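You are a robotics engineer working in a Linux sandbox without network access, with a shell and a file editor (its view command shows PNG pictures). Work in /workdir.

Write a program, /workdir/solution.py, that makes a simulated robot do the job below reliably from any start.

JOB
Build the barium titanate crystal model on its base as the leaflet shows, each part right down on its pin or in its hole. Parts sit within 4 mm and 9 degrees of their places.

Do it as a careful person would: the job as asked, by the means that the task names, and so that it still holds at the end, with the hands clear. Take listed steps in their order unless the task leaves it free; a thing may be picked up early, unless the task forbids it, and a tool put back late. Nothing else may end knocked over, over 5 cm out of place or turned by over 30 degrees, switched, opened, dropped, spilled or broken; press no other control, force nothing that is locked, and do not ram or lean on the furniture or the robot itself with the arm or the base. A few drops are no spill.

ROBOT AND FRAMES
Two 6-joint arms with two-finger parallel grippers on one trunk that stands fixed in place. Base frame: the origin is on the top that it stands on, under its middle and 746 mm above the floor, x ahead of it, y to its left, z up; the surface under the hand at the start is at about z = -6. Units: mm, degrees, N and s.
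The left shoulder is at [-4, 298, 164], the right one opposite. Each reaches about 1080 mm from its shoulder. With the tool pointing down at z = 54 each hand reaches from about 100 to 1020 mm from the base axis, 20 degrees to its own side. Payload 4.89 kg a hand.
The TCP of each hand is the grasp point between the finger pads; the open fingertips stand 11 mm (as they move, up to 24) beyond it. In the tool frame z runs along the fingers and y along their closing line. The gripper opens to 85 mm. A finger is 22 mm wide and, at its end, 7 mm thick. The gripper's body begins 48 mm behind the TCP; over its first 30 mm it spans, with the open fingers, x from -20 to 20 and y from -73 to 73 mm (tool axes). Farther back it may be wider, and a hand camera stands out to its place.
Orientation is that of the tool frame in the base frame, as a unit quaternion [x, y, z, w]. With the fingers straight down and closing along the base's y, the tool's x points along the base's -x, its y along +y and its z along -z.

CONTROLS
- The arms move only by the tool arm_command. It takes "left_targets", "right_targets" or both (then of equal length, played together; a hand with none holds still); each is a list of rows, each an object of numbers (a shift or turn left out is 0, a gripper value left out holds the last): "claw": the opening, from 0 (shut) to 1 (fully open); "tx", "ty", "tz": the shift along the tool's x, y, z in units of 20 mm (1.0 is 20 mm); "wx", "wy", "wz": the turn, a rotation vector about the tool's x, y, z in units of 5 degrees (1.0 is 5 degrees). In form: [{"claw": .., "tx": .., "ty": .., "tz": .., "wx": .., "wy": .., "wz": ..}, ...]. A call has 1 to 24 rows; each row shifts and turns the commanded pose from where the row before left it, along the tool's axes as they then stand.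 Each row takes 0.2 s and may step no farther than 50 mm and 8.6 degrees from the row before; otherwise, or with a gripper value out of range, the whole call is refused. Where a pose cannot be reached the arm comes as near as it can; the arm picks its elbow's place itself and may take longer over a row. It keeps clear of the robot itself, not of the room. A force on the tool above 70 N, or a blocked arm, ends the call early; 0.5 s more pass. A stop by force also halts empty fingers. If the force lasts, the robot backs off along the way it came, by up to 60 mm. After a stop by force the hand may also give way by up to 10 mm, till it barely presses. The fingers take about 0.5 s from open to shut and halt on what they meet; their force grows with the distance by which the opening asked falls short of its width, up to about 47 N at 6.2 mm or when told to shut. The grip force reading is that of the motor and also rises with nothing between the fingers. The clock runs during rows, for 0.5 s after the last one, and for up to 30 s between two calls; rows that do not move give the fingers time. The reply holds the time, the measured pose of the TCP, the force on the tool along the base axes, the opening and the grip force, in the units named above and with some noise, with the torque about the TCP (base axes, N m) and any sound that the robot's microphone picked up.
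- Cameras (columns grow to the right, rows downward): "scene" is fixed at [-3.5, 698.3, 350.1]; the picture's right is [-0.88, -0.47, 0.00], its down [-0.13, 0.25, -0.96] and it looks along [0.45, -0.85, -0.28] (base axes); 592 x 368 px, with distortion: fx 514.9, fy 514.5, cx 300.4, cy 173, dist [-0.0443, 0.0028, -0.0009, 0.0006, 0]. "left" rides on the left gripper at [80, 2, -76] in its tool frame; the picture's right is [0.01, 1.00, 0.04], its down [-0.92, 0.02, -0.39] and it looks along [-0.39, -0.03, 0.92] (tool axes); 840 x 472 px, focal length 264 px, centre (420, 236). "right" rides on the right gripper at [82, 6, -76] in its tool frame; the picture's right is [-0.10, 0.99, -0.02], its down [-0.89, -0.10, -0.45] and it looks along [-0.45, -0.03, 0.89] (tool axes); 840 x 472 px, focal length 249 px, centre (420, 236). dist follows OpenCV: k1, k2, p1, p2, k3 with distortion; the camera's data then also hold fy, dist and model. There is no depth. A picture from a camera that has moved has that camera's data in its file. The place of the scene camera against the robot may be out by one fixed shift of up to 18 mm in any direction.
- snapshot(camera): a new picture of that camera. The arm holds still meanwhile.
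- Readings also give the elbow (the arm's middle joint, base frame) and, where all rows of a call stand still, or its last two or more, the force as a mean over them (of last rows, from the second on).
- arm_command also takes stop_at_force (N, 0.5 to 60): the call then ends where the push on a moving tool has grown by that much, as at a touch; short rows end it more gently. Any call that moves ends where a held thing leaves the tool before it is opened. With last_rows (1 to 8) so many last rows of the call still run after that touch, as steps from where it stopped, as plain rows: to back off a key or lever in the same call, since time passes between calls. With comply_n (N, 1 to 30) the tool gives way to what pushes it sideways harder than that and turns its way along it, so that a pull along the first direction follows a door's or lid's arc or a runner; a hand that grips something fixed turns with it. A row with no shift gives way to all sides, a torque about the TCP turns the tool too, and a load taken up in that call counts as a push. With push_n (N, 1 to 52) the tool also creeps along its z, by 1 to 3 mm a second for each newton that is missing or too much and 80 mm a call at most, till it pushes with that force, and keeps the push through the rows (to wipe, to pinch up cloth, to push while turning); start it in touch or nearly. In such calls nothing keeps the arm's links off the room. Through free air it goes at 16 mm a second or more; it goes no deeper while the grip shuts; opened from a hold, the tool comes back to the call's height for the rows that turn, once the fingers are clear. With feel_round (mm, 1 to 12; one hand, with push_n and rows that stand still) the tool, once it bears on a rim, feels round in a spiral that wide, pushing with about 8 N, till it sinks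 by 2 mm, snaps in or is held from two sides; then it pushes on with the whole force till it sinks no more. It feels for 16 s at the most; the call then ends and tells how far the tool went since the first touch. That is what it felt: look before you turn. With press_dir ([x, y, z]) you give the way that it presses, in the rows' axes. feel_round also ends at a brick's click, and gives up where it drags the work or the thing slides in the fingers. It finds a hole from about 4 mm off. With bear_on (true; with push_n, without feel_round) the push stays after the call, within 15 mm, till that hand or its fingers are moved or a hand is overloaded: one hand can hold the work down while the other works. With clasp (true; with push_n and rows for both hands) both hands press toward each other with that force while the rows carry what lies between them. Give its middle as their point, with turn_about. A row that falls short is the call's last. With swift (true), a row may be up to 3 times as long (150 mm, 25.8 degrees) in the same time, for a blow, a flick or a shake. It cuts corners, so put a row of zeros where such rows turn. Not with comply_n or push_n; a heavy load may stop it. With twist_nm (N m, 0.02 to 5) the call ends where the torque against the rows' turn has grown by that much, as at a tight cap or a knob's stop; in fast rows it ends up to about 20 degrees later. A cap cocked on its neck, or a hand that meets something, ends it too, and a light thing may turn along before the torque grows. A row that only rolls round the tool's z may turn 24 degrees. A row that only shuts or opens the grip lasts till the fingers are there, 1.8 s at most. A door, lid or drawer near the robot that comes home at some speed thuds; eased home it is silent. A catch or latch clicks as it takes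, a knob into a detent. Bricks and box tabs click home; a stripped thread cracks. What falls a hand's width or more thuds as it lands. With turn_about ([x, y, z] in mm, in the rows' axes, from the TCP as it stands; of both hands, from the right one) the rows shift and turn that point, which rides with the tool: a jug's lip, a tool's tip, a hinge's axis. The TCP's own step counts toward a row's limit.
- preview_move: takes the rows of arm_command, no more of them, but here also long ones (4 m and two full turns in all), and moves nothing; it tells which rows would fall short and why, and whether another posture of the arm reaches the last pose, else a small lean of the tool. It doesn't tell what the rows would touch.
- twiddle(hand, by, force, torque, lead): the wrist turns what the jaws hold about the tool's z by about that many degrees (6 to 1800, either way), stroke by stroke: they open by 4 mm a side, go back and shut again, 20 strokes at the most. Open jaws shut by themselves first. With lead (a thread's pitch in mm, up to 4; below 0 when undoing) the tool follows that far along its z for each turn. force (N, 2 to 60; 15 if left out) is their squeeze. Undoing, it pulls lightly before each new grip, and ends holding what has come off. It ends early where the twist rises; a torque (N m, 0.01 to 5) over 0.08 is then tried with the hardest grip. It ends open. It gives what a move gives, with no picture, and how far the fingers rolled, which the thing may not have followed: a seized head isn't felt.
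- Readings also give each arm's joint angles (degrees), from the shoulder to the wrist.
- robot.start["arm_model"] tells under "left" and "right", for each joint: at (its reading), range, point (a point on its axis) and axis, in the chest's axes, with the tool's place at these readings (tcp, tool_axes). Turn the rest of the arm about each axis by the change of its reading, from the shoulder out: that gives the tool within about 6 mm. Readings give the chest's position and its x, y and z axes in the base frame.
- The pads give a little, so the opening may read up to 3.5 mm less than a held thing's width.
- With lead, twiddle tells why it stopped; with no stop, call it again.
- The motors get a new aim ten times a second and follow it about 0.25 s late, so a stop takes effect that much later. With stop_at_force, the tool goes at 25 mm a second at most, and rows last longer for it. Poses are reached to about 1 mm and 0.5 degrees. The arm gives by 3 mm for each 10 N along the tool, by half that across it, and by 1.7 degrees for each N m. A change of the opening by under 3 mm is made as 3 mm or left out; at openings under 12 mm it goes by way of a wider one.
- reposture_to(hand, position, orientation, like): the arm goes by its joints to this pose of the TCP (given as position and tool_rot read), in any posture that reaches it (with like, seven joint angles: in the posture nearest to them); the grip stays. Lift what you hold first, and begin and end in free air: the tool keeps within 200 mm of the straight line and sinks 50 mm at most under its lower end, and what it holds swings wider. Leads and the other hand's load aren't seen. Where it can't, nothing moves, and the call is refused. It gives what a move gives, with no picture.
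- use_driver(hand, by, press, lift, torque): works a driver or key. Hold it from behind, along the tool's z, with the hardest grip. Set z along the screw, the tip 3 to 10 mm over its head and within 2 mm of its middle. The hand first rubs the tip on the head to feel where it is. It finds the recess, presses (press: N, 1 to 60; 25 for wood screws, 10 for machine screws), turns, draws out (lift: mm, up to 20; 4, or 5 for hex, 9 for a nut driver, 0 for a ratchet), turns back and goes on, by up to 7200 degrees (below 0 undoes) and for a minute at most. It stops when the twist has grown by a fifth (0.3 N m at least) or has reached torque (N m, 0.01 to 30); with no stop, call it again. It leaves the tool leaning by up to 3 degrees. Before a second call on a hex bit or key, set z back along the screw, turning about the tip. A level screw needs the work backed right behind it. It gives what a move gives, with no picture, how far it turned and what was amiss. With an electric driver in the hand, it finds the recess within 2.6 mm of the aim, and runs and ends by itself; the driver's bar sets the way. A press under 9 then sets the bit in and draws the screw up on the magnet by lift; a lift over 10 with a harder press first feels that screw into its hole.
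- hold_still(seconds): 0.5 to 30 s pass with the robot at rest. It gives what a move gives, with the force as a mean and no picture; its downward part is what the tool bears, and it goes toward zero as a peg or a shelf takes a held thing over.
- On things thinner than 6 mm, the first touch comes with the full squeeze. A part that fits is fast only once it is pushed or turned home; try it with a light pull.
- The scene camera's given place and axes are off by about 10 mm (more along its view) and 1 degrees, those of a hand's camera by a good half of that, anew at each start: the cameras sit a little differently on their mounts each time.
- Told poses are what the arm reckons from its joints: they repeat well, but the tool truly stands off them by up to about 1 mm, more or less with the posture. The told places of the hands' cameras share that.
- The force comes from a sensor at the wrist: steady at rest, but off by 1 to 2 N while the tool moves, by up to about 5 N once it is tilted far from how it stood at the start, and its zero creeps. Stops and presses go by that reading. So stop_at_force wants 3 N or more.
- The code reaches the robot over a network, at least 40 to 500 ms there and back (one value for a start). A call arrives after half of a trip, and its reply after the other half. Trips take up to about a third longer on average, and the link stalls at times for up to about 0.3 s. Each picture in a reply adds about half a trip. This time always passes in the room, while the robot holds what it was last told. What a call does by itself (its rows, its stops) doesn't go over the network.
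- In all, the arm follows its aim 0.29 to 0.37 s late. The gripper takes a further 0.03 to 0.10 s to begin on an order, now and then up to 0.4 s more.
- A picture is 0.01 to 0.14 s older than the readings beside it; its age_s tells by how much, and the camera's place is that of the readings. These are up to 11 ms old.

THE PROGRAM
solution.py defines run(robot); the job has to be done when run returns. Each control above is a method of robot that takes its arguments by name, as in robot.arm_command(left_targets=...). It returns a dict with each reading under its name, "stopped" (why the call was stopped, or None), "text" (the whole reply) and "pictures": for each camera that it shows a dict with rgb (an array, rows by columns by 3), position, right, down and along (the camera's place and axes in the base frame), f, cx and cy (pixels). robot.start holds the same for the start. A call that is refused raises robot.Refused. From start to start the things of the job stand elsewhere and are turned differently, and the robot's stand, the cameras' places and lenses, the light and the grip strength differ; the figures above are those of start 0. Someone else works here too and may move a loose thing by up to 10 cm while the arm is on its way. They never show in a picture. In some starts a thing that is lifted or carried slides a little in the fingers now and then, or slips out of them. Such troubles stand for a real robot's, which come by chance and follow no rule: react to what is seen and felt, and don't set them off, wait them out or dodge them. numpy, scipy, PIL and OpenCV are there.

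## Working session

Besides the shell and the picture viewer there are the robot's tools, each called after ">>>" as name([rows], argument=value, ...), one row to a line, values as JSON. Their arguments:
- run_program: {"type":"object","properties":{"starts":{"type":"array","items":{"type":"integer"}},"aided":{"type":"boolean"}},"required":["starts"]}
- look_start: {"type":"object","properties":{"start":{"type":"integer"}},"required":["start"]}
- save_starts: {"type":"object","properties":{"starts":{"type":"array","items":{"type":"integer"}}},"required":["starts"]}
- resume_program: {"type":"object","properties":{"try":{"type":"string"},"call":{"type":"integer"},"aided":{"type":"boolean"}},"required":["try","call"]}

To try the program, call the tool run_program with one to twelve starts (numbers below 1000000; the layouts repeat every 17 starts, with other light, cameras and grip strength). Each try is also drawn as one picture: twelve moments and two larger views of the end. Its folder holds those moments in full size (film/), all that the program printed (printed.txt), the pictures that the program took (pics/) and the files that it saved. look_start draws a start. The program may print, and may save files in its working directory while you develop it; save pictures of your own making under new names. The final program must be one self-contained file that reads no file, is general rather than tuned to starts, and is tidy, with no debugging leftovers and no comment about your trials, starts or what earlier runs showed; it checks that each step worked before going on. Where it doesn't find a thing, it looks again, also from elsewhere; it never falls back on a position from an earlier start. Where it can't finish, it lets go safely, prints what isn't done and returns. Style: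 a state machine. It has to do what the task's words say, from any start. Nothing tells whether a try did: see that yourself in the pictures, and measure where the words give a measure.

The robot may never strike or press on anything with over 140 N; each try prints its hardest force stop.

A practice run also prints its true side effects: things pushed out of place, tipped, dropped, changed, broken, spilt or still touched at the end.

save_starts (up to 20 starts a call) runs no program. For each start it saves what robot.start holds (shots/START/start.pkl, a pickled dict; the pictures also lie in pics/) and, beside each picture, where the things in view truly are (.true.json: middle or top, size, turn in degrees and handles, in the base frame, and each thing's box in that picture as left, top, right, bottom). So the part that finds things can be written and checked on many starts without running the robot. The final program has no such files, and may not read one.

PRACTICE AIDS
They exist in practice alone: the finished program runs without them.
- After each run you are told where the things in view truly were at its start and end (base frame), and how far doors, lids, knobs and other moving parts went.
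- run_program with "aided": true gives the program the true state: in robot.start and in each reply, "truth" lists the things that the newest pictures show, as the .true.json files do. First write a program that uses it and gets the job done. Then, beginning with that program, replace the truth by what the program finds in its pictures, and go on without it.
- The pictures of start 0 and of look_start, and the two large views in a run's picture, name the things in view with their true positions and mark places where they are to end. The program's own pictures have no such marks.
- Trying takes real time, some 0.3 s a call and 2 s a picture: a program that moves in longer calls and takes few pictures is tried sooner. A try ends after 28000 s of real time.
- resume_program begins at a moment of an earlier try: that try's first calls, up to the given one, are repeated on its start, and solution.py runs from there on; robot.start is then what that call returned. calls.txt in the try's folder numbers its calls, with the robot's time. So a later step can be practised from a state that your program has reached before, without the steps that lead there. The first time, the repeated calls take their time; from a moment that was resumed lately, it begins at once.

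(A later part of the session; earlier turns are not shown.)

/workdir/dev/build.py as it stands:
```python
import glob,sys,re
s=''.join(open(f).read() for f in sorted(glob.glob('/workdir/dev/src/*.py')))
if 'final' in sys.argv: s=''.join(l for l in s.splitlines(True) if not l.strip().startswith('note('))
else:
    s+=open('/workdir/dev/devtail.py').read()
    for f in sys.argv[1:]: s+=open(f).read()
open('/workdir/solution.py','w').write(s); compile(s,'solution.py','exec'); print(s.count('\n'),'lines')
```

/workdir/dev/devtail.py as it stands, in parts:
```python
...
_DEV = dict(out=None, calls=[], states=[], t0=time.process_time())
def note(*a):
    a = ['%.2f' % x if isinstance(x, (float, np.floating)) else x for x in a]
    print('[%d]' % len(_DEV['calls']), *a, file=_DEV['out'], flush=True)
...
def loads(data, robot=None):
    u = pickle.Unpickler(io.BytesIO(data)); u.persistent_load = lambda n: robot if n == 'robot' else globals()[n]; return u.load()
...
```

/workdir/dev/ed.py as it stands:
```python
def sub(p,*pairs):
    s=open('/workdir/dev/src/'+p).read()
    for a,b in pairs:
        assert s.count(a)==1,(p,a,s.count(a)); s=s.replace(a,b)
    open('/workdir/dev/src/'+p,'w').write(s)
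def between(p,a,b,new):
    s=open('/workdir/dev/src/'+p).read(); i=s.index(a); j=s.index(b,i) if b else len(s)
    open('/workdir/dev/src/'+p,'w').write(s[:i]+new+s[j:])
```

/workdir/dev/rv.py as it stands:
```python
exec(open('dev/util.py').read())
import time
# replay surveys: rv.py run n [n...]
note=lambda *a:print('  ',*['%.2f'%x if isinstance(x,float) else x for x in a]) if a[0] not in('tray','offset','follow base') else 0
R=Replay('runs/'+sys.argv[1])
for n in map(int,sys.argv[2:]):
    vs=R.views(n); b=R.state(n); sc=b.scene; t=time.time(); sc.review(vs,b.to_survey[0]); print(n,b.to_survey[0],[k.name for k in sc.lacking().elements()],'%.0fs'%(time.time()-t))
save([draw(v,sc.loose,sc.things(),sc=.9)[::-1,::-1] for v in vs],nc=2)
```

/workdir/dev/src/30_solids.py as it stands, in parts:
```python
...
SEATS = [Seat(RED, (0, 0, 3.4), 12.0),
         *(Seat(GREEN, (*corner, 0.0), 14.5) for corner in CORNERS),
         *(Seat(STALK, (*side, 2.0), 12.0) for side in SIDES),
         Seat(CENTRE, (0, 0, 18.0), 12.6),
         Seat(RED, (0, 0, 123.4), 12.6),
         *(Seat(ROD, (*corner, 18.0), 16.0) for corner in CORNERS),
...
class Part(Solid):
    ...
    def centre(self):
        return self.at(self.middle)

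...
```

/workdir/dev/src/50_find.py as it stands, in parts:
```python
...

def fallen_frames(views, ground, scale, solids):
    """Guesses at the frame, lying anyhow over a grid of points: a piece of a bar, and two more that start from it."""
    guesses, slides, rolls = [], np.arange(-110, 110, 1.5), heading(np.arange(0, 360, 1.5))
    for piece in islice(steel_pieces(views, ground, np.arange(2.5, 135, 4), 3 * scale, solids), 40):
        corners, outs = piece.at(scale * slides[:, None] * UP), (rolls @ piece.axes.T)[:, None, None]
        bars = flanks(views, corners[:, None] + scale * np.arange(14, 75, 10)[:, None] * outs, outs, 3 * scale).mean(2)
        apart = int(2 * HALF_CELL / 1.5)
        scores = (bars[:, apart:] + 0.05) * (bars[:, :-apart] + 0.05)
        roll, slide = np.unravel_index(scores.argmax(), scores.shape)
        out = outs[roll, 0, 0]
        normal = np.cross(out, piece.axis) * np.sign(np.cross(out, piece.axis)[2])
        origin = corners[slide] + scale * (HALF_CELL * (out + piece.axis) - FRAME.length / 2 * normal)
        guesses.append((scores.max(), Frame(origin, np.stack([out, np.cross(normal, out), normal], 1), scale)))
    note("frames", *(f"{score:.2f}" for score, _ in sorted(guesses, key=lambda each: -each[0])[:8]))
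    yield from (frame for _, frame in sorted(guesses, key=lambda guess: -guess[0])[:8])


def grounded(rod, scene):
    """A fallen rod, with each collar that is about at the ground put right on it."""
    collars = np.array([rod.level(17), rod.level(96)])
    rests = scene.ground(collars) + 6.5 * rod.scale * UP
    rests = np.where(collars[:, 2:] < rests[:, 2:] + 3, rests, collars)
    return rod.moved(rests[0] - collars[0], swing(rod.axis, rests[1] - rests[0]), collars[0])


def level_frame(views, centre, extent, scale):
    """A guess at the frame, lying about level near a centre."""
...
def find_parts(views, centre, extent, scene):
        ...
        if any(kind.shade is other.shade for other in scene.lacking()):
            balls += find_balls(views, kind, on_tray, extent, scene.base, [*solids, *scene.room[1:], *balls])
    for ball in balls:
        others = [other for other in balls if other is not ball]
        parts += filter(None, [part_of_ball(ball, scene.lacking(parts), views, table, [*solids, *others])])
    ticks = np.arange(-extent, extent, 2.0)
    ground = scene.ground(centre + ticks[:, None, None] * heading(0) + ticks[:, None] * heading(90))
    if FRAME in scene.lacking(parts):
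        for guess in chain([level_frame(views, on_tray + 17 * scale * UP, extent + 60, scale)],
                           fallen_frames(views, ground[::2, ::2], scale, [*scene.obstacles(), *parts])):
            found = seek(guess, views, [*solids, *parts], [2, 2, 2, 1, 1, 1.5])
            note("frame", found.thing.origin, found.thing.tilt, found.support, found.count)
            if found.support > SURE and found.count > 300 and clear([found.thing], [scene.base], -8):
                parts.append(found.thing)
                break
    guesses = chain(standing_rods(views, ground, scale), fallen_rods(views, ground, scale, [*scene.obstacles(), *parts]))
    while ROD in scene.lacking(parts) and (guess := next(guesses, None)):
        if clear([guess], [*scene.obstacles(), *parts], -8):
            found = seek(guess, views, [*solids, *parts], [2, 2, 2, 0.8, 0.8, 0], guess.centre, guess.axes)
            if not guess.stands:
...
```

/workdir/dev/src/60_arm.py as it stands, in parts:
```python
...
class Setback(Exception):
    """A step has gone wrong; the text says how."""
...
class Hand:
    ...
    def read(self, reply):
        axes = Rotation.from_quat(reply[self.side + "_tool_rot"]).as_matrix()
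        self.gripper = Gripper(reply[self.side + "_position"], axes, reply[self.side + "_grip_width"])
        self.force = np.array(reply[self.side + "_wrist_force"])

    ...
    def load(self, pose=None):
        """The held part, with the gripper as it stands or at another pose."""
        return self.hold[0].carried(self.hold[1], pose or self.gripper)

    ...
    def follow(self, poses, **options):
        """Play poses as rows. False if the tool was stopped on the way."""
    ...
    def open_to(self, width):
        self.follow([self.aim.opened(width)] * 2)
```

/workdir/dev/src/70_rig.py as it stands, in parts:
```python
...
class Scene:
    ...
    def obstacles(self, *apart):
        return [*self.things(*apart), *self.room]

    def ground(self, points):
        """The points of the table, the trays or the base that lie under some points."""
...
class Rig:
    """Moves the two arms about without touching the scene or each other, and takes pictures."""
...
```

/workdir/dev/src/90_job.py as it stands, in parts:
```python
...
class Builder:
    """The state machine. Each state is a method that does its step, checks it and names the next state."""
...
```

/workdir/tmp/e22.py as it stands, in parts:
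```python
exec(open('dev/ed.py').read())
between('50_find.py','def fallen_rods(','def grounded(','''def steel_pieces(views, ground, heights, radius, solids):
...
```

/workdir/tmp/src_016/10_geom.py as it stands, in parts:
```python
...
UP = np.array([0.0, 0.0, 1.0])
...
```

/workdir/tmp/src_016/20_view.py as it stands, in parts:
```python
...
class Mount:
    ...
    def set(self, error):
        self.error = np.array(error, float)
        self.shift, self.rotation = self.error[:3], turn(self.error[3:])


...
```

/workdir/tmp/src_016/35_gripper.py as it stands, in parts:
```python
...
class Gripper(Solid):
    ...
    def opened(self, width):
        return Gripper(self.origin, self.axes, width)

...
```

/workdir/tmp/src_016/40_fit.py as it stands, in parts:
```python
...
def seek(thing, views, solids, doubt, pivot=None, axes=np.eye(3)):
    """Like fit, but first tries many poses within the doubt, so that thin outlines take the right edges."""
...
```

```bash
cd /workdir; mkdir -p tmp/src_e22 && cp dev/src/* tmp/src_e22/; cat dev/ed.py; cat > tmp/e23.py <<'EOF'
exec(open('dev/ed.py').read())
between('50_find','def fallen_frames(','def grounded(','')
sub('50_find',('''        for guess in chain([level_frame(views, on_tray + 17 * scale * UP, extent + 60, scale)],
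                           fallen_frames(views, ground[::2, ::2], scale, [*scene.obstacles(), *parts])):
            found = seek(guess, views, [*solids, *parts], [2, 2, 2, 1, 1, 1.5])
''','''        for height in (17, 5, -5):
            guess = level_frame(views, on_tray + height * scale * UP, extent + 60, scale)
            found = seek(guess, views, [*solids, *parts], [2, 2, 2, 1, 1, 1.5])
'''))
EOF
python tmp/e23.py; grep -n "def grounded" -B4 dev/src/50_find.py; cat dev/src/40_fit.py | sed -n 1,158p
```

```text
def sub(p,*pairs):
    s=open('/workdir/dev/src/'+p).read()
    for a,b in pairs:
        assert s.count(a)==1,(p,a,s.count(a)); s=s.replace(a,b)
    open('/workdir/dev/src/'+p,'w').write(s)
def between(p,a,b,new):
    s=open('/workdir/dev/src/'+p).read(); i=s.index(a); j=s.index(b,i) if b else len(s)
    open('/workdir/dev/src/'+p,'w').write(s[:i]+new+s[j:])
209-    note("frames", *(f"{score:.2f}" for score, _ in sorted(guesses, key=lambda each: -each[0])[:8]))
210-    yield from (frame for _, frame in sorted(guesses, key=lambda guess: -guess[0])[:8])
211-
212-
213:def grounded(rod, scene):
# ---------------------------------------------------------------- fitting things to pictures

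Fit = namedtuple("Fit", "thing support count")
SURE = 0.47  # the support from which a thing counts as seen


def measure_outlines(thing, view, solids, reach, sharp):
    """The visible outline points of a thing with their normals, the offsets of the edges found, and weights."""
    found = []
    for line in thing.outlines(view.eye):
        seen = view.sees(line.points, [thing, *solids])
        if seen.any():
            pixels, normals = view.normals(*(values[seen] for values in line[:3]))
            shade = None if sharp and line.shade is not brightness else line.shade
            found.append((line.points[seen], normals, *view.edges(pixels, normals, reach, shade)))
    return [np.concatenate(values) for values in zip(*found)]


def fit(thing, views, solids, doubt, pivot=None, axes=np.eye(3), reaches=(6, 3, 2), motion=np.zeros(6)):
    """Move a thing until its outlines lie on the edges in the views, in each of which it may look a little swollen.

    doubt: how far it may be off, in mm along the given axes and in degrees about them at the pivot.
    The support is the share of its visible outline that was found."""
    pivot = thing.origin if pivot is None else pivot
    stiffness = 1 / np.maximum(np.r_[doubt, [thing.swell] * len(views)], 1e-3) ** 2
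    fitted, support = thing.moved(axes @ motion[:3], turn(axes @ motion[3:]), pivot), 0.0
    for reach in reaches:
        rows = []
        for view, by_swell in zip(views, np.eye(len(views))):
            found = measure_outlines(fitted, view, solids, reach, sharp=reach < 3)
            if found:
                points, normals, offsets, weights = found
                pixels = view.project(points)
                by_shift = np.stack([((view.project(points + 0.01 * axis) - pixels) * normals).sum(1) / 0.01
                                     for axis in axes.T], 1)
                by_turn = np.radians(np.cross((points - pivot) @ axes - motion[:3], by_shift))
                rows.append(np.c_[by_shift, by_turn, np.tile(by_swell, (len(points), 1)), offsets, weights])
        if not rows:
            return Fit(thing, 0.0, 0)
        rows = np.concatenate(rows)
        slopes, offsets, weights, step = rows[:, :-2], rows[:, -2], rows[:, -1], np.zeros(len(stiffness))
        for width in reach * np.array([1, 0.6, 0.4, 0.25, 0.2, 0.2]):
            trust = weights / (1 + ((offsets - slopes @ step) / width) ** 2)
            step = np.linalg.solve((slopes.T * trust) @ slopes + np.diag(stiffness),
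                                   (slopes.T * trust) @ offsets - stiffness * np.pad(motion, (0, len(views))))
        motion = motion + step[:6]
        fitted = thing.moved(axes @ motion[:3], turn(axes @ motion[3:]), pivot)
        if reach <= 3:
            support = max(support, np.mean((abs(offsets - slopes @ step) < 0.9) & (weights > 0.05)))
    return Fit(fitted, support, len(offsets))


def seek(thing, views, solids, doubt, pivot=None, axes=np.eye(3)):
    """Like fit, but first tries many poses within the doubt, so that thin outlines take the right edges."""
    pivot = thing.origin if pivot is None else pivot
    visible = []
    for view in views:
        line = joined(thing.outlines(view.eye))
        seen = view.sees(line.points, [thing, *solids])
        visible.append((view, line.points[seen] - pivot, view.normals(*(values[seen] for values in line[:3]))[1]))
    random, best, spread = np.random.default_rng(0), np.zeros((1, 6)), np.array(doubt, float)
    for _ in range(4):
        motions = np.r_[best, best[random.integers(len(best), size=250)] + spread * random.normal(size=(250, 6))]
        shifts, rotations = motions[:, :3] @ axes.T, turn(motions[:, 3:] @ axes.T)
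        scores = sum(view.edginess(view.project(pivot + shifts[:, None] + arms @ rotations.transpose(0, 2, 1)),
                                   normals).clip(0).sum(1) for view, arms, normals in visible)
        scores = scores - 0.5 * ((motions / np.maximum(doubt, 1e-3)) ** 2).sum(1)
        best, spread = motions[np.argsort(-scores)[:6]], spread / 2
    return fit(thing, views, solids, doubt, pivot, axes, (3, 2, 2), best[0])


def match_flat(views, centre, extent, step, yaws, shade, templates):
    """The best place for one of some flat templates near a centre: score, place, yaw and the template's index."""
    along, aside = (np.arange(-half, half + step / 2, step) for half in np.broadcast_to(extent, 2))
    best = (-np.inf,)
    for yaw in yaws:
        grid = centre + along[:, None, None] * heading(yaw) + aside[:, None] * heading(yaw + 90)
        total, count = 0, 0
        for view in views:
            pixels = view.project(grid)
            seen = view.inside(pixels, 0)
            total, count = total + shade(view.sample(pixels)) * seen, count + seen
        image = (total / np.maximum(count, 1)).astype(np.float32)
        image[::2, ::2] += 0.05 * image.max()  # a faint pattern, so that blank areas match nothing
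        for index, template in enumerate(templates):
            scores = cv2.matchTemplate(image, template.astype(np.float32), cv2.TM_CCOEFF_NORMED)
            i, j = np.unravel_index(scores.argmax(), scores.shape)
            if scores[i, j] > best[0]:
                best = (scores[i, j], grid[i + template.shape[0] // 2, j + template.shape[1] // 2], yaw, index)
    return best


def flat_grid(half, step):
    """Distances from the middle along both axes for the cells of a template."""
    ticks = [abs(np.arange(-int(h / step), int(h / step) + 1)) * step for h in half]
    return np.stack(np.meshgrid(*ticks, indexing="ij"), -1)


def find_base(views, centre, extent, scales):
    """The base, roughly, by its white plate, dark square and sockets."""
    step, templates = 2.5, []
    for scale in scales:
        cells = flat_grid((HALF_BASE, HALF_BASE), step / scale)
        out, along = cells.max(-1), cells.min(-1)
        white = (out < HALF_PLATE) & (abs(out - HALF_CELL) > 2) & (np.hypot(out - HALF_CELL, along) > 9)
        templates.append(cv2.GaussianBlur(white.astype(np.float32), (0, 0), 0.8))
    score, place, yaw, index = match_flat(views, centre, extent, step, np.arange(-45, 45, 3.0),
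                                          whiteness, templates)
    return Base(place, turn([0, 0, yaw]), scales[index]), score


def fit_base(base, view, solids, doubt=(5, 5, 2, 0, 0, 2)):
    """The base as one view shows it, searching ever more widely round its supposed pose."""
    for reaches in ((5, 3, 2), (14, 8, 4, 3, 2)):
        found = fit(base, [view], solids, doubt, reaches=reaches)
        if found.support > 0.75:
            return found
    rough, _ = find_base([view], base.origin, 220, base.scale * np.array([0.93, 1.0, 1.07]))
    spin = wrap(bearing(rough.axes[:, 0]) - bearing(base.axes[:, 0]), 90)
    again = fit(base.moved(rough.origin - base.origin, turn(spin * UP)), [view], solids, doubt, reaches=reaches)
    return max(found, again, key=lambda each: each.support)


def calibrate(base, views):
    """Solve for a camera's mount together with the base's pose and scale. Gives the base as a Fit."""
    mount, found = views[0].mount, []
    for view in views:
        rough = fit_base(base, view, [], doubt=(20, 20, 20, 1, 1, 5))
        if rough.support > 0.6:
            points, normals, offsets, weights = measure_outlines(rough.thing, view, [], 2, sharp=True)
            found.append((view, rough.thing.local(points), normals, weights,
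                          view.project(points) + offsets[:, None] * normals))
    if len(found) < 4:
        return Fit(base, 0.0, len(found))

    def posed(x):
        mount.set(x[5:])
        return Base(x[:3], turn([0, 0, x[3]]), x[4] / 100)

    def misfit(x):
        trial = posed(x)
        return np.concatenate([((view.project(trial.at(local)) - pixels) * normals).sum(1) * weights
                               for view, local, normals, weights, pixels in found])

    x = np.r_[base.origin, bearing(base.axes[:, 0]), 100 * base.scale, mount.error]
    for width in (5.0, 0.3):
        x = least_squares(misfit, x, loss="soft_l1", f_scale=width).x
    return Fit(posed(x), np.mean(abs(misfit(x)) < 0.7), len(found))


def plate_gains(base, views):
    """Colour gains that make the base's white plate neutral."""
    spots = base.at([[x, y, 0] for x in (-76, -35, 25, 76) for y in (-76, -35, 25, 76)])
    rgb = np.concatenate([view.sample(view.project(spots), view.raw)[view.sees(spots, [])] for view in views])
    rgb = rgb[rgb.max(1) <= max(245, np.percentile(rgb.max(1), 20))]
    return np.median(rgb.mean(1, keepdims=True) / np.maximum(rgb, 1), 0).astype(np.float32)

Traceback (most recent call last):
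  File "/workdir/tmp/e23.py", line 2, in <module>
    between('50_find','def fallen_frames(','def grounded(','')
    ~~~~~~~^^^^^^^^^^^^^^^^^^^^^^^^^^^^^^^^^^^^^^^^^^^^^^^^^^^
  File "<string>", line 7, in between
FileNotFoundError: [Errno 2] No such file or directory: '/workdir/dev/src/50_find'
```

```bash
cd /workdir; cat > tmp/e23.py <<'EOF'
exec(open('dev/ed.py').read())
between('50_find.py','def fallen_frames(','def grounded(','')
sub('50_find.py',('''        for guess in chain([level_frame(views, on_tray + 17 * scale * UP, extent + 60, scale)],
                           fallen_frames(views, ground[::2, ::2], scale, [*scene.obstacles(), *parts])):
            found = seek(guess, views, [*solids, *parts], [2, 2, 2, 1, 1, 1.5])
''','''        for height in (27, 15, 5, 141, 155):  # on the battens, a tray, the mat or the model
            guess = level_frame(views, np.r_[centre[:2], table + height * scale], extent + 60, scale)
            found = seek(guess, views, [*solids, *parts], [2, 2, 2, 1, 1, 1.5])
'''))
EOF
python tmp/e23.py
python dev/rv.py 016_start151 1 2 97 98 99 2>&1 | grep -E "frame|^[0-9]" | cut -c1-200
```

```text
   frame [343.15 129.31  12.22] 0.46 0.75 918
1 [346.3  189.86  -0.08] ['drilled red ball', 'drilled red ball', 'green ball', 'green ball', 'green ball', 'green ball', 'green ball', 'green ball', 'green ball', 'green ball', 'blue centre ball'] 8s
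2 [ 267.5  -342.63   -0.08] [] 6s
   frame [ 320.05 -114.36    9.23] 1.17 0.23 438
   frame [324.81 -58.26   0.65] 0.00 0.00 0
   frame [281.53 -59.13  -9.16] 0.00 0.00 0
   frame [346.24  85.63 125.35] 2.17 0.18 583
   frame [225.19  54.09 133.14] 0.69 0.20 456
97 [294.47 -83.72  10.77] ['square frame'] 6s
   frame [375.54 173.71  14.78] 0.83 0.17 862
   frame [396.45 152.72  -3.55] 1.05 0.23 422
   frame [396.8  263.58  -9.22] 0.46 0.51 91
   frame [256.03 187.49 124.13] 0.38 0.18 639
   frame [323.44  87.14 134.66] 1.53 0.22 703
98 [347.05 189.96  -0.08] ['square frame'] 7s
   frame [ 258.28 -275.71   13.81] 1.40 0.08 911
   frame [ 397.33 -232.1    -3.03] 1.70 0.22 645
   frame [ 398.07 -226.07   -5.42] 0.81 0.25 543
   frame [ 335.02 -195.32  124.79] 0.57 0.21 827
   frame [ 230.13 -165.41  137.56] 0.44 0.18 672
99 [ 267.31 -342.49   -0.08] ['square frame'] 11s
```

```bash
cd /workdir; python dev/build.py; (python dev/fake.py 3 15 10 > tmp/f1.txt 2>&1 &) ; timeout 560 python dev/fake.py 7 14 0 > tmp/f2.txt 2>&1; sleep 20; tail -n 8 tmp/f1.txt tmp/f2.txt | cut -c1-220
```

```text
2140 lines
==> tmp/f1.txt <==
v4 v4 The model is built.
3 sim 567 calls 222 cpu 95
v4 v4 The model is built.
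15 sim 553 calls 223 cpu 82
v4 v4 The model is built.
10 sim 544 calls 220 cpu 83

==> tmp/f2.txt <==
v4 v4 v4 v4 v4 v4 v4 v4 v4 approach: no corner rod is within reach
v4 v4 v4 v4 v4 v4 v4 v4 v4 approach: no corner rod is within reach
Not fitted: corner rod, square frame, green ball, green ball, green ball, green ball
7 sim 795 calls 273 cpu 115
v4 v4 The model is built.
14 sim 545 calls 215 cpu 92
v4 v4 The model is built.
0 sim 550 calls 223 cpu 81
```

```bash
cd /workdir; cat dev/fake.py; python - <<'EOF'
exec(open('dev/util.py').read())
sc=loads(open('tmp/scene7.pkl','rb').read(),None) if True else None
print([(p.kind.name,p.centre.round(),round(p.tilt)) for p in sc.loose if p.kind.name=='corner rod'])
EOF
```

```text
exec(open('dev/util.py').read())
import time
class Fake:
    class Refused(Exception): pass
    def __init__(s):
        s.h={'left':[np.array([340,200,345.]),tool_axes(0),85],'right':[np.array([340,-280,345.]),tool_axes(0),85]}; s.t=0; s.start=s.rep(); s.n=0
    def rep(s):
        r={'t':round(s.t,1),'stopped':None}
        for k,(p,R,w) in s.h.items(): r.update({k+'_position':p,k+'_tool_rot':Rotation.from_matrix(R).as_quat(),k+'_grip_width':w,k+'_wrist_force':[0,0,0]})
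        return r
    def preview_move(s,**k): return {'text':'ok'}
    def hold_still(s,**k): return s.rep()
    def arm_command(s,**k):
        for side,h in s.h.items():
            for r in k.get(side+'_targets',[]):
                t=20*np.array([r[a] for a in('tx','ty','tz')]); w=5*np.array([r[a] for a in('wx','wy','wz')]); assert norm(t)<50 and norm(w)<8.6
                h[0]=h[0]+h[1]@t; h[1]=h[1]@turn(w); s.t+=.2
                if 'claw' in r: h[2]=r['claw']*85 or s.b.plan.width
            if k.get('stop_at_force')==Builder.PUSH and side+'_targets' in k: h[0]=h[0]+2.5*UP
        s.t+=.8; s.n+=1; return s.rep()
seek=lambda t,*a:Fit(t,1.,999); fit_base=fit=seek; Rig.picture=lambda s,h:types.SimpleNamespace(eye=h.aim.at(CAMERA_PLACE)); checkpoint=lambda *a:''
Scene.gone=lambda s,v:[]; Scene.follow_base=lambda s,v:0
def rev(s,views,c): print('v%d'%len(views),end=' '); new=[p for p in s.hidden if abs(p.centre-c)[:2].max()<190]; s.loose+=new; s.hidden=[p for p in s.hidden if p not in new]
Scene.review=rev
def dry(s,edit=None):
    _DEV['out']=open(f'tmp/fake{s}.txt','w'); t0=time.time()
    r=Fake(); b=r.b=Builder(r); b.scene.__dict__.update(loads(open(f'tmp/scene{s}.pkl','rb').read()).__dict__); sc=b.scene
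    if edit: edit(b)
    def prep():
        b.prepared=True; b.search(); return State.SURVEY
    b.prepare=prep; b.PATIENCE=2; sc.hidden,sc.loose=sc.loose,[]
    b.run(); print(s,'sim %.0f calls %d cpu %.0f'%(r.t,r.n,time.time()-t0),flush=True); return b
if __name__=='__main__' and 'fake' in sys.argv[0]:
    for s in (map(int,sys.argv[1:]) if sys.argv[1:] else S6): dry(s)
[('corner rod', array([295., 349.,  58.]), 0), ('corner rod', array([378., 337.,  58.]), 0), ('corner rod', array([408., 347.,  58.]), 0)]
```

```bash
cd /workdir; cat > tmp/h_slip2.py <<'EOF'


Builder.PATIENCE = 8
_slip = dict(done=set(), armed=False, rng=None)
_carry, _drive = Builder.carry, Rig.drive
def carry(self):
    n = SEATS.index(self.seat)
    if _slip['rng'] is None:
        _slip['rng'] = np.random.default_rng(int(abs(self.scene.base.origin.sum()) * 1000))
        _slip['plan'] = [int(_slip['rng'].choice(g)) for g in ([0,1,2,3,4,5,6,7,8], [9,10,11,12,13,14], [16,17,18,19])]
    _slip['armed'] = n in _slip['plan'] and n not in _slip['done']; _slip['done'].add(n); _slip['n'] = n
    return _carry(self)
def drive(self, hand, route):
    if not (_slip['armed'] and hand.hold): return _drive(self, hand, route)
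    _slip['armed'] = False; w = hand.gripper.width + 14
    k = int(_slip['rng'].integers(max(len(route) - 7, 1), len(route) + 1))
    route = [*route, route[-1], route[-1], route[-1]]
    first = max(k + 3 - 24, 0)
    if first: hand.follow(route[:first])
    hand.follow([*route[first:k], *(p.opened(w) for p in route[k:k + 3])]); hand.open_to(0)
    print('DROP', _slip['n'], hand.load().kind.name, (hand.load(route[k + 1]).centre - self.scene.base.origin).round(), len(_DEV['calls']))
    note('!! DROP', _slip['n'])
    raise Setback('slip')
Builder.carry, Rig.drive = carry, drive
EOF
python dev/build.py tmp/h_slip2.py; mkdir -p tmp/src_018; cp dev/src/* tmp/src_018
```

```text
2164 lines
```

>>> run_program(starts=[100,101,102,103,106,110,126,127], aided=true)

```text
start 100: the program ran to its end; ended at 965 s after 532 calls; force stops 4, the hardest at 94 N; side effects: none; picture: runs/018_start100/film.png
truly, at the start (base frame, mm): crystal model base middle [295.0, -84.0, 8.0], turned -95.0 degrees; green ball middle [333.0, -436.0, 16.0], turned 83.0 degrees; green ball middle [245.0, -434.0, 16.0], turned 166.0 degrees; corner rod middle [411.0, 233.0, 55.0], turned 149.0 degrees; green ball middle [314.0, -387.0, 16.0], turned 137.0 degrees; green ball middle [269.0, -377.0, 16.0], turned 80.0 degrees; corner rod middle [356.0, 232.0, 55.0], turned -64.0 degrees; green ball middle [342.0, -337.0, 16.0], turned -112.0 degrees; green ball middle [263.0, -294.0, 16.0], turned -147.0 degrees; corner rod middle [319.0, 235.0, 57.0], turned 88.0 degrees; green ball middle [357.0, -251.0, 16.0], turned -149.0 degrees; green ball middle [287.0, -241.0, 16.0], turned -98.0 degrees; corner rod middle [241.0, 221.0, 55.0], turned 1.0 degrees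; stalked red ball middle [451.0, 281.0, 44.0], turned 8.0 degrees; stalked red ball middle [385.0, 283.0, 44.0], turned 73.0 degrees; stalked red ball middle [322.0, 299.0, 46.0], turned 88.0 degrees
truly, at the end (base frame, mm): crystal model base middle [298.0, -87.0, 8.0], turned -95.0 degrees; green ball middle [233.0, -140.0, 27.0], turned 6.0 degrees; green ball middle [245.0, -434.0, 16.0], turned 166.0 degrees; corner rod middle [361.0, -34.0, 83.0], turned 148.0 degrees; green ball middle [314.0, -387.0, 16.0], turned 137.0 degrees; green ball middle [269.0, -377.0, 16.0], turned 80.0 degrees; corner rod middle [381.0, 298.0, 55.0], turned 93.0 degrees; green ball middle [245.0, -23.0, 27.0], turned -157.0 degrees; green ball middle [263.0, -294.0, 16.0], turned -147.0 degrees; corner rod middle [340.0, -72.0, 17.0], turned 9.0 degrees; green ball middle [362.0, -34.0, 27.0], turned -149.0 degrees; green ball middle [350.0, -151.0, 27.0], turned -139.0 degrees; corner rod middle [266.0, 301.0, 55.0], turned -74.0 degrees; stalked red ball middle [303.0, -29.0, 57.0], turned 7.0 degrees; stalked red ball middle [292.0, -145.0, 57.0], turned 72.0 degrees; stalked red ball middle [239.0, -81.0, 57.0], turned 57.0 degrees
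DROP 2 green ball [ 38. -87.  47.] 115
carry: slip
insert: the drilled red ball did not go right down
DROP 12 corner rod [ 54. -63. 109.] 376
carry: slip
carry: the left arm was stopped on its way
carry: the left arm was stopped on its way
carry: the left arm was stopped on its way
carry: the left arm was stopped on its way
carry: the left arm was stopped on its way
insert: the corner rod did not go right down
insert: the corner rod did not go right down
Not fitted: corner rod, corner rod, corner rod, square frame, green ball, green ball, green ball, green ball

start 101: the program ran to its end; ended at 988 s after 496 calls; force stops 0; side effects: cell side was dropped, not set down; picture: runs/018_start101/film.png
truly, at the start (base frame, mm): crystal model base middle [323.0, -129.0, 13.0], turned -96.0 degrees; green ball middle [282.0, 254.0, 22.0], turned -89.0 degrees; green ball middle [355.0, 257.0, 22.0], turned -71.0 degrees; green ball middle [282.0, 193.0, 22.0], turned 48.0 degrees; green ball middle [338.0, 187.0, 22.0], turned -72.0 degrees; corner rod middle [263.0, -447.0, 64.0], turned -94.0 degrees; green ball middle [250.0, 135.0, 22.0], turned -10.0 degrees; green ball middle [322.0, 118.0, 22.0], turned -61.0 degrees; corner rod middle [308.0, -457.0, 62.0], turned 27.0 degrees; green ball middle [229.0, 41.0, 22.0], turned 61.0 degrees; green ball middle [305.0, 48.0, 22.0], turned 161.0 degrees; corner rod middle [387.0, -434.0, 62.0], turned 90.0 degrees; stalked red ball middle [258.0, -513.0, 52.0], turned -94.0 degrees; stalked red ball middle [304.0, -492.0, 50.0], turned 168.0 degrees; stalked red ball middle [380.0, -522.0, 52.0], turned -94.0 degrees; drilled red ball middle [413.0, 243.0, 18.0], turned 131.0 degrees
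truly, at the end (base frame, mm): crystal model base middle [323.0, -129.0, 13.0], turned -96.0 degrees; green ball middle [281.0, 254.0, 22.0], turned -89.0 degrees; green ball middle [268.0, -62.0, 33.0], turned -71.0 degrees; corner rod middle [196.0, -461.0, 62.0], turned 48.0 degrees; green ball middle [281.0, 193.0, 22.0], turned 48.0 degrees; green ball middle [255.0, -184.0, 33.0], turned -72.0 degrees; corner rod middle [263.0, -447.0, 64.0], turned -94.0 degrees; green ball middle [391.0, -75.0, 33.0], turned -16.0 degrees; green ball middle [378.0, -197.0, 33.0], turned -67.0 degrees; corner rod middle [406.0, 135.0, 62.0], turned -41.0 degrees; green ball middle [228.0, 42.0, 22.0], turned 61.0 degrees; green ball middle [304.0, 49.0, 22.0], turned 161.0 degrees; corner rod middle [391.0, -75.0, 92.0], turned 85.0 degrees; stalked red ball middle [262.0, -123.0, 64.0], turned 130.0 degrees; stalked red ball middle [329.0, -68.0, 64.0], turned -124.0 degrees; stalked red ball middle [316.0, -190.0, 64.0], turned 93.0 degrees
DROP 8 stalked red ball [-61.   6. 107.] 238
carry: slip
DROP 11 corner rod [ 67.  55. 120.] 306
carry: slip
carry: the right arm was stopped on its way
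align: the corner rod is not over its seat
insert: the corner rod did not go right down
align: the corner rod is not over its seat
insert: the corner rod did not go right down
insert: the corner rod did not go right down
insert: the corner rod did not go right down
Not fitted: corner rod, corner rod, corner rod, corner rod, square frame, green ball, green ball, green ball, green ball

start 102: the program ran to its end; ended at 782 s after 410 calls; force stops 0; side effects: cell centre was dropped, not set down; picture: runs/018_start102/film.png
truly, at the start (base frame, mm): crystal model base middle [344.0, -85.0, 12.0], turned -90.0 degrees; green ball middle [235.0, 273.0, 20.0], turned -36.0 degrees; green ball middle [289.0, 253.0, 20.0], turned -168.0 degrees; corner rod middle [245.0, -411.0, 59.0], turned -99.0 degrees; green ball middle [217.0, 212.0, 20.0], turned 51.0 degrees; green ball middle [318.0, 184.0, 20.0], turned 60.0 degrees; corner rod middle [299.0, -413.0, 59.0], turned -134.0 degrees; green ball middle [236.0, 137.0, 20.0], turned -59.0 degrees; green ball middle [306.0, 138.0, 20.0], turned -27.0 degrees; corner rod middle [350.0, -392.0, 59.0], turned 59.0 degrees; green ball middle [237.0, 69.0, 20.0], turned 38.0 degrees; green ball middle [307.0, 69.0, 20.0], turned -97.0 degrees; corner rod middle [426.0, -401.0, 60.0], turned -94.0 degrees; stalked red ball middle [242.0, -466.0, 47.0], turned 173.0 degrees; stalked red ball middle [291.0, -452.0, 47.0], turned -66.0 degrees; stalked red ball middle [337.0, -452.0, 47.0], turned -102.0 degrees
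truly, at the end (base frame, mm): crystal model base middle [345.0, -85.0, 12.0], turned -90.0 degrees; green ball middle [236.0, 273.0, 20.0], turned -36.0 degrees; green ball middle [287.0, -26.0, 31.0], turned 177.0 degrees; corner rod middle [245.0, -411.0, 59.0], turned -99.0 degrees; green ball middle [285.0, -143.0, 31.0], turned 68.0 degrees; green ball middle [318.0, 184.0, 20.0], turned 60.0 degrees; corner rod middle [299.0, -413.0, 59.0], turned -134.0 degrees; green ball middle [403.0, -26.0, 31.0], turned -59.0 degrees; green ball middle [307.0, 137.0, 20.0], turned -27.0 degrees; corner rod middle [350.0, -392.0, 59.0], turned 59.0 degrees; green ball middle [403.0, -143.0, 31.0], turned 37.0 degrees; green ball middle [328.0, 51.0, 20.0], turned -98.0 degrees; corner rod middle [426.0, -401.0, 60.0], turned -94.0 degrees; stalked red ball middle [286.0, -84.0, 60.0], turned 128.0 degrees; stalked red ball middle [344.0, -143.0, 60.0], turned -141.0 degrees; stalked red ball middle [345.0, -26.0, 60.0], turned -116.0 degrees
DROP 1 green ball [20. 96. 44.] 94
carry: slip
DROP 9 blue centre ball [ -0.  -0. 187.] 295
carry: slip
approach: no blue centre ball is within reach
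approach: no blue centre ball is within reach
approach: no blue centre ball is within reach
approach: no blue centre ball is within reach
approach: no blue centre ball is within reach
approach: no blue centre ball is within reach
approach: no blue centre ball is within reach
approach: no blue centre ball is within reach
Not fitted: blue centre ball, drilled red ball, corner rod, corner rod, corner rod, corner rod, square frame, green ball, green ball, green ball, green ball

start 103: the program ran to its end; ended at 2631 s after 1326 calls; force stops 0; side effects: none; picture: runs/018_start103/film.png
truly, at the start (base frame, mm): crystal model base middle [331.0, -85.0, 15.0], turned -91.0 degrees; green ball middle [237.0, -239.0, 23.0], turned 60.0 degrees; green ball middle [309.0, -267.0, 23.0], turned -46.0 degrees; corner rod middle [270.0, 163.0, 62.0], turned -85.0 degrees; green ball middle [226.0, -304.0, 23.0], turned 47.0 degrees; green ball middle [279.0, -334.0, 23.0], turned 112.0 degrees; corner rod middle [326.0, 167.0, 62.0], turned -85.0 degrees; green ball middle [211.0, -386.0, 23.0], turned -53.0 degrees; green ball middle [260.0, -396.0, 23.0], turned -42.0 degrees; corner rod middle [357.0, 165.0, 60.0], turned -152.0 degrees; green ball middle [201.0, -450.0, 23.0], turned -128.0 degrees; green ball middle [263.0, -462.0, 23.0], turned 133.0 degrees; corner rod middle [424.0, 161.0, 60.0], turned -122.0 degrees; stalked red ball middle [279.0, 123.0, 49.0], turned -122.0 degrees; stalked red ball middle [331.0, 107.0, 51.0], turned -85.0 degrees; stalked red ball middle [370.0, 114.0, 49.0], turned -54.0 degrees
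truly, at the end (base frame, mm): crystal model base middle [329.0, -85.0, 15.0], turned -92.0 degrees; green ball middle [388.0, -30.0, 33.0], turned 60.0 degrees; green ball middle [384.0, -143.0, 33.0], turned 78.0 degrees; corner rod middle [384.0, -143.0, 87.0], turned -55.0 degrees; green ball middle [275.0, -27.0, 33.0], turned 37.0 degrees; green ball middle [384.0, -143.0, 145.0], turned 97.0 degrees; corner rod middle [388.0, -30.0, 87.0], turned -85.0 degrees; green ball middle [275.0, -26.0, 145.0], turned -99.0 degrees; green ball middle [388.0, -31.0, 145.0], turned -41.0 degrees; corner rod middle [275.0, -27.0, 87.0], turned -161.0 degrees; green ball middle [272.0, -139.0, 145.0], turned 93.0 degrees; green ball middle [272.0, -139.0, 33.0], turned -133.0 degrees; corner rod middle [272.0, -139.0, 87.0], turned 51.0 degrees; stalked red ball middle [274.0, -83.0, 61.0], turned 177.0 degrees; stalked red ball middle [331.0, -29.0, 61.0], turned -116.0 degrees; stalked red ball middle [386.0, -87.0, 61.0], turned -40.0 degrees
carry: the right arm was stopped on its way
DROP 4 green ball [-57. -55.  70.] 241
carry: slip
approach: a drilled red ball is no longer where it was
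DROP 12 corner rod [ 55. -58. 133.] 637
carry: slip
align: the corner rod is not over its seat
insert: the corner rod did not go right down
align: the corner rod is not over its seat
insert: the corner rod did not go right down
approach: no corner rod is within reach
approach: no corner rod is within reach
approach: no corner rod is within reach
approach: no corner rod is within reach
approach: no corner rod is within reach
approach: no corner rod is within reach
approach: no corner rod is within reach
approach: a corner rod is no longer where it was
DROP 19 green ball [ -83. -168.  159.] 1193
carry: slip
The model is built.

start 106: the program ran to its end; ended at 740 s after 342 calls; force stops 0; side effects: none; picture: runs/018_start106/film.png
truly, at the start (base frame, mm): crystal model base middle [367.0, -128.0, 17.0], turned -97.0 degrees; green ball middle [272.0, 249.0, 25.0], turned 47.0 degrees; green ball middle [337.0, 245.0, 25.0], turned 45.0 degrees; corner rod middle [195.0, -450.0, 65.0], turned -95.0 degrees; green ball middle [277.0, 203.0, 25.0], turned 55.0 degrees; green ball middle [347.0, 198.0, 25.0], turned 86.0 degrees; corner rod middle [225.0, -452.0, 63.0], turned -100.0 degrees; green ball middle [273.0, 135.0, 25.0], turned 54.0 degrees; green ball middle [342.0, 130.0, 25.0], turned -84.0 degrees; corner rod middle [299.0, -474.0, 63.0], turned 99.0 degrees; green ball middle [268.0, 67.0, 25.0], turned -90.0 degrees; green ball middle [338.0, 63.0, 25.0], turned -86.0 degrees; corner rod middle [368.0, -465.0, 65.0], turned -95.0 degrees; stalked red ball middle [170.0, -513.0, 52.0], turned -173.0 degrees; stalked red ball middle [247.0, -518.0, 54.0], turned -95.0 degrees; stalked red ball middle [305.0, -523.0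, 54.0], turned -95.0 degrees
truly, at the end (base frame, mm): crystal model base middle [367.0, -128.0, 17.0], turned -97.0 degrees; green ball middle [272.0, 249.0, 25.0], turned 47.0 degrees; green ball middle [337.0, 245.0, 25.0], turned 45.0 degrees; corner rod middle [195.0, -450.0, 65.0], turned -95.0 degrees; green ball middle [277.0, 203.0, 25.0], turned 55.0 degrees; green ball middle [347.0, 198.0, 25.0], turned 135.0 degrees; corner rod middle [225.0, -452.0, 63.0], turned -100.0 degrees; green ball middle [316.0, -63.0, 36.0], turned 54.0 degrees; green ball middle [432.0, -77.0, 36.0], turned -84.0 degrees; corner rod middle [299.0, -474.0, 63.0], turned 99.0 degrees; green ball middle [303.0, -179.0, 36.0], turned -90.0 degrees; green ball middle [418.0, -192.0, 36.0], turned -86.0 degrees; corner rod middle [368.0, -465.0, 65.0], turned -95.0 degrees; stalked red ball middle [368.0, 136.0, 19.0], turned 124.0 degrees; stalked red ball middle [425.0, -135.0, 65.0], turned -95.0 degrees; stalked red ball middle [360.0, -185.0, 65.0], turned -50.0 degrees
DROP 8 stalked red ball [-58.   7. 105.] 238
carry: slip
approach: a drilled red ball is no longer where it was
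align: there is no place to watch from
align: there is no place to watch from
insert: there is no place to watch from
align: there is no place to watch from
approach: no stalked red ball is within reach
approach: no stalked red ball is within reach
Not fitted: stalked red ball, blue centre ball, drilled red ball, corner rod, corner rod, corner rod, corner rod, square frame, green ball, green ball, green ball, green ball

start 110: the program ran to its end; ended at 697 s after 413 calls; force stops 0; side effects: none; picture: runs/018_start110/film.png
truly, at the start (base frame, mm): crystal model base middle [340.0, -148.0, 12.0], turned -94.0 degrees; green ball middle [231.0, 215.0, 20.0], turned -110.0 degrees; green ball middle [304.0, 207.0, 20.0], turned 133.0 degrees; corner rod middle [197.0, -430.0, 60.0], turned -99.0 degrees; green ball middle [250.0, 174.0, 20.0], turned -68.0 degrees; green ball middle [322.0, 159.0, 20.0], turned 77.0 degrees; corner rod middle [254.0, -439.0, 60.0], turned -99.0 degrees; green ball middle [257.0, 88.0, 20.0], turned 60.0 degrees; green ball middle [315.0, 112.0, 20.0], turned 107.0 degrees; corner rod middle [333.0, -442.0, 58.0], turned -166.0 degrees; green ball middle [262.0, 21.0, 20.0], turned 176.0 degrees; green ball middle [337.0, 44.0, 20.0], turned 115.0 degrees; corner rod middle [367.0, -457.0, 60.0], turned -99.0 degrees; stalked red ball middle [187.0, -492.0, 49.0], turned -99.0 degrees; stalked red ball middle [244.0, -500.0, 49.0], turned -99.0 degrees; stalked red ball middle [284.0, -511.0, 47.0], turned -69.0 degrees
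truly, at the end (base frame, mm): crystal model base middle [341.0, -149.0, 12.0], turned -94.0 degrees; green ball middle [231.0, 215.0, 20.0], turned -110.0 degrees; green ball middle [304.0, 207.0, 20.0], turned 133.0 degrees; corner rod middle [197.0, -430.0, 60.0], turned -99.0 degrees; green ball middle [250.0, 174.0, 20.0], turned -68.0 degrees; green ball middle [280.0, -202.0, 31.0], turned 108.0 degrees; corner rod middle [254.0, -439.0, 60.0], turned -99.0 degrees; green ball middle [394.0, -210.0, 31.0], turned 60.0 degrees; green ball middle [288.0, -87.0, 31.0], turned 167.0 degrees; corner rod middle [333.0, -442.0, 58.0], turned -166.0 degrees; green ball middle [403.0, -96.0, 31.0], turned 176.0 degrees; green ball middle [400.0, 68.0, 20.0], turned 111.0 degrees; corner rod middle [367.0, -457.0, 60.0], turned -99.0 degrees; stalked red ball middle [337.0, -206.0, 59.0], turned -129.0 degrees; stalked red ball middle [398.0, -153.0, 59.0], turned -69.0 degrees; stalked red ball middle [345.0, -91.0, 59.0], turned -170.0 degrees
approach: a green ball is no longer where it was
DROP 8 stalked red ball [-57.   4. 160.] 261
carry: slip
approach: no stalked red ball is within reach
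approach: no stalked red ball is within reach
approach: no stalked red ball is within reach
approach: no stalked red ball is within reach
approach: no stalked red ball is within reach
survey: the right arm has no smooth way
approach: no stalked red ball is within reach
approach: no stalked red ball is within reach
Not fitted: stalked red ball, blue centre ball, drilled red ball, corner rod, corner rod, corner rod, corner rod, square frame, green ball, green ball, green ball, green ball

start 126: the program ran to its end; ended at 1165 s after 560 calls; force stops 0; side effects: none; picture: runs/018_start126/film.png
truly, at the start (base frame, mm): crystal model base middle [345.0, 10.0, 10.0], turned -87.0 degrees; green ball middle [400.0, -366.0, 18.0], turned 104.0 degrees; green ball middle [353.0, -343.0, 18.0], turned -136.0 degrees; corner rod middle [408.0, 347.0, 57.0], turned -58.0 degrees; green ball middle [432.0, -266.0, 18.0], turned 173.0 degrees; green ball middle [341.0, -292.0, 18.0], turned 95.0 degrees; corner rod middle [378.0, 337.0, 57.0], turned 64.0 degrees; green ball middle [384.0, -231.0, 18.0], turned 26.0 degrees; green ball middle [335.0, -224.0, 18.0], turned -172.0 degrees; corner rod middle [295.0, 350.0, 57.0], turned -126.0 degrees; green ball middle [380.0, -138.0, 18.0], turned -104.0 degrees; green ball middle [322.0, -174.0, 18.0], turned -80.0 degrees; corner rod middle [236.0, 377.0, 57.0], turned -3.0 degrees; stalked red ball middle [430.0, 418.0, 47.0], turned 89.0 degrees; stalked red ball middle [371.0, 419.0, 47.0], turned 89.0 degrees; stalked red ball middle [294.0, 405.0, 45.0], turned 178.0 degrees
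truly, at the end (base frame, mm): crystal model base middle [345.0, 10.0, 10.0], turned -87.0 degrees; green ball middle [400.0, -366.0, 18.0], turned 104.0 degrees; green ball middle [353.0, -343.0, 18.0], turned -136.0 degrees; corner rod middle [401.0, 72.0, 85.0], turned -58.0 degrees; green ball middle [407.0, -45.0, 29.0], turned 175.0 degrees; green ball middle [341.0, -292.0, 18.0], turned 95.0 degrees; corner rod middle [346.0, 165.0, -2.0], turned -87.0 degrees; green ball middle [290.0, -52.0, 29.0], turned -19.0 degrees; green ball middle [283.0, 65.0, 29.0], turned -143.0 degrees; corner rod middle [283.0, 66.0, 85.0], turned -137.0 degrees; green ball middle [400.0, 72.0, 29.0], turned -105.0 degrees; green ball middle [323.0, -174.0, 18.0], turned -80.0 degrees; corner rod middle [407.0, -45.0, 85.0], turned 27.0 degrees; stalked red ball middle [403.0, 13.0, 58.0], turned 89.0 degrees; stalked red ball middle [342.0, 68.0, 58.0], turned 89.0 degrees; stalked red ball middle [348.0, -49.0, 58.0], turned -152.0 degrees
DROP 8 stalked red ball [-59.  -3. 131.] 238
carry: slip
DROP 11 corner rod [ 55.  71. 109.] 333
carry: slip
carry: the left arm was stopped on its way
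approach: no corner rod is within reach
approach: no corner rod is within reach
approach: no corner rod is within reach
approach: no corner rod is within reach
approach: no corner rod is within reach
approach: no corner rod is within reach
approach: no corner rod is within reach
approach: no corner rod is within reach
approach: no corner rod is within reach
Not fitted: corner rod, square frame, green ball, green ball, green ball, green ball

start 127: the program ran to its end; ended at 1300 s after 706 calls; force stops 0; side effects: none; picture: runs/018_start127/film.png
truly, at the start (base frame, mm): crystal model base middle [340.0, -148.0, 12.0], turned -94.0 degrees; green ball middle [231.0, 215.0, 20.0], turned -110.0 degrees; green ball middle [304.0, 207.0, 20.0], turned 133.0 degrees; corner rod middle [197.0, -430.0, 60.0], turned -99.0 degrees; green ball middle [250.0, 174.0, 20.0], turned -68.0 degrees; green ball middle [322.0, 159.0, 20.0], turned 77.0 degrees; corner rod middle [254.0, -439.0, 60.0], turned -99.0 degrees; green ball middle [257.0, 88.0, 20.0], turned 60.0 degrees; green ball middle [315.0, 112.0, 20.0], turned 107.0 degrees; corner rod middle [333.0, -442.0, 58.0], turned -166.0 degrees; green ball middle [262.0, 21.0, 20.0], turned 176.0 degrees; green ball middle [337.0, 44.0, 20.0], turned 115.0 degrees; corner rod middle [367.0, -457.0, 60.0], turned -99.0 degrees; stalked red ball middle [187.0, -492.0, 49.0], turned -99.0 degrees; stalked red ball middle [244.0, -500.0, 49.0], turned -99.0 degrees; stalked red ball middle [284.0, -511.0, 47.0], turned -69.0 degrees
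truly, at the end (base frame, mm): crystal model base middle [340.0, -148.0, 12.0], turned -94.0 degrees; green ball middle [230.0, 215.0, 20.0], turned -110.0 degrees; green ball middle [304.0, 207.0, 20.0], turned 133.0 degrees; corner rod middle [197.0, -430.0, 60.0], turned -99.0 degrees; green ball middle [250.0, 174.0, 20.0], turned -68.0 degrees; green ball middle [322.0, 159.0, 20.0], turned 77.0 degrees; corner rod middle [253.0, -439.0, 60.0], turned -99.0 degrees; green ball middle [393.0, -210.0, 31.0], turned 54.0 degrees; green ball middle [279.0, -202.0, 31.0], turned 167.0 degrees; corner rod middle [367.0, -472.0, 25.0], turned -167.0 degrees; green ball middle [402.0, -95.0, 31.0], turned -178.0 degrees; green ball middle [287.0, -87.0, 31.0], turned 70.0 degrees; corner rod middle [478.0, -145.0, 0.0], turned 0.0 degrees; stalked red ball middle [283.0, -144.0, 59.0], turned 111.0 degrees; stalked red ball middle [398.0, -152.0, 59.0], turned -105.0 degrees; stalked red ball middle [336.0, -206.0, 59.0], turned -69.0 degrees
DROP 7 stalked red ball [ -4. -58. 157.] 221
carry: slip
DROP 11 corner rod [ 62.  53. 115.] 434
carry: slip
align: the corner rod is not over its seat
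insert: the corner rod did not go right down
align: the corner rod is not over its seat
align: the corner rod is not over its seat
approach: no corner rod is within reach
approach: no corner rod is within reach
approach: no corner rod is within reach
Not fitted: corner rod, corner rod, corner rod, corner rod, square frame, green ball, green ball, green ball, green ball
```

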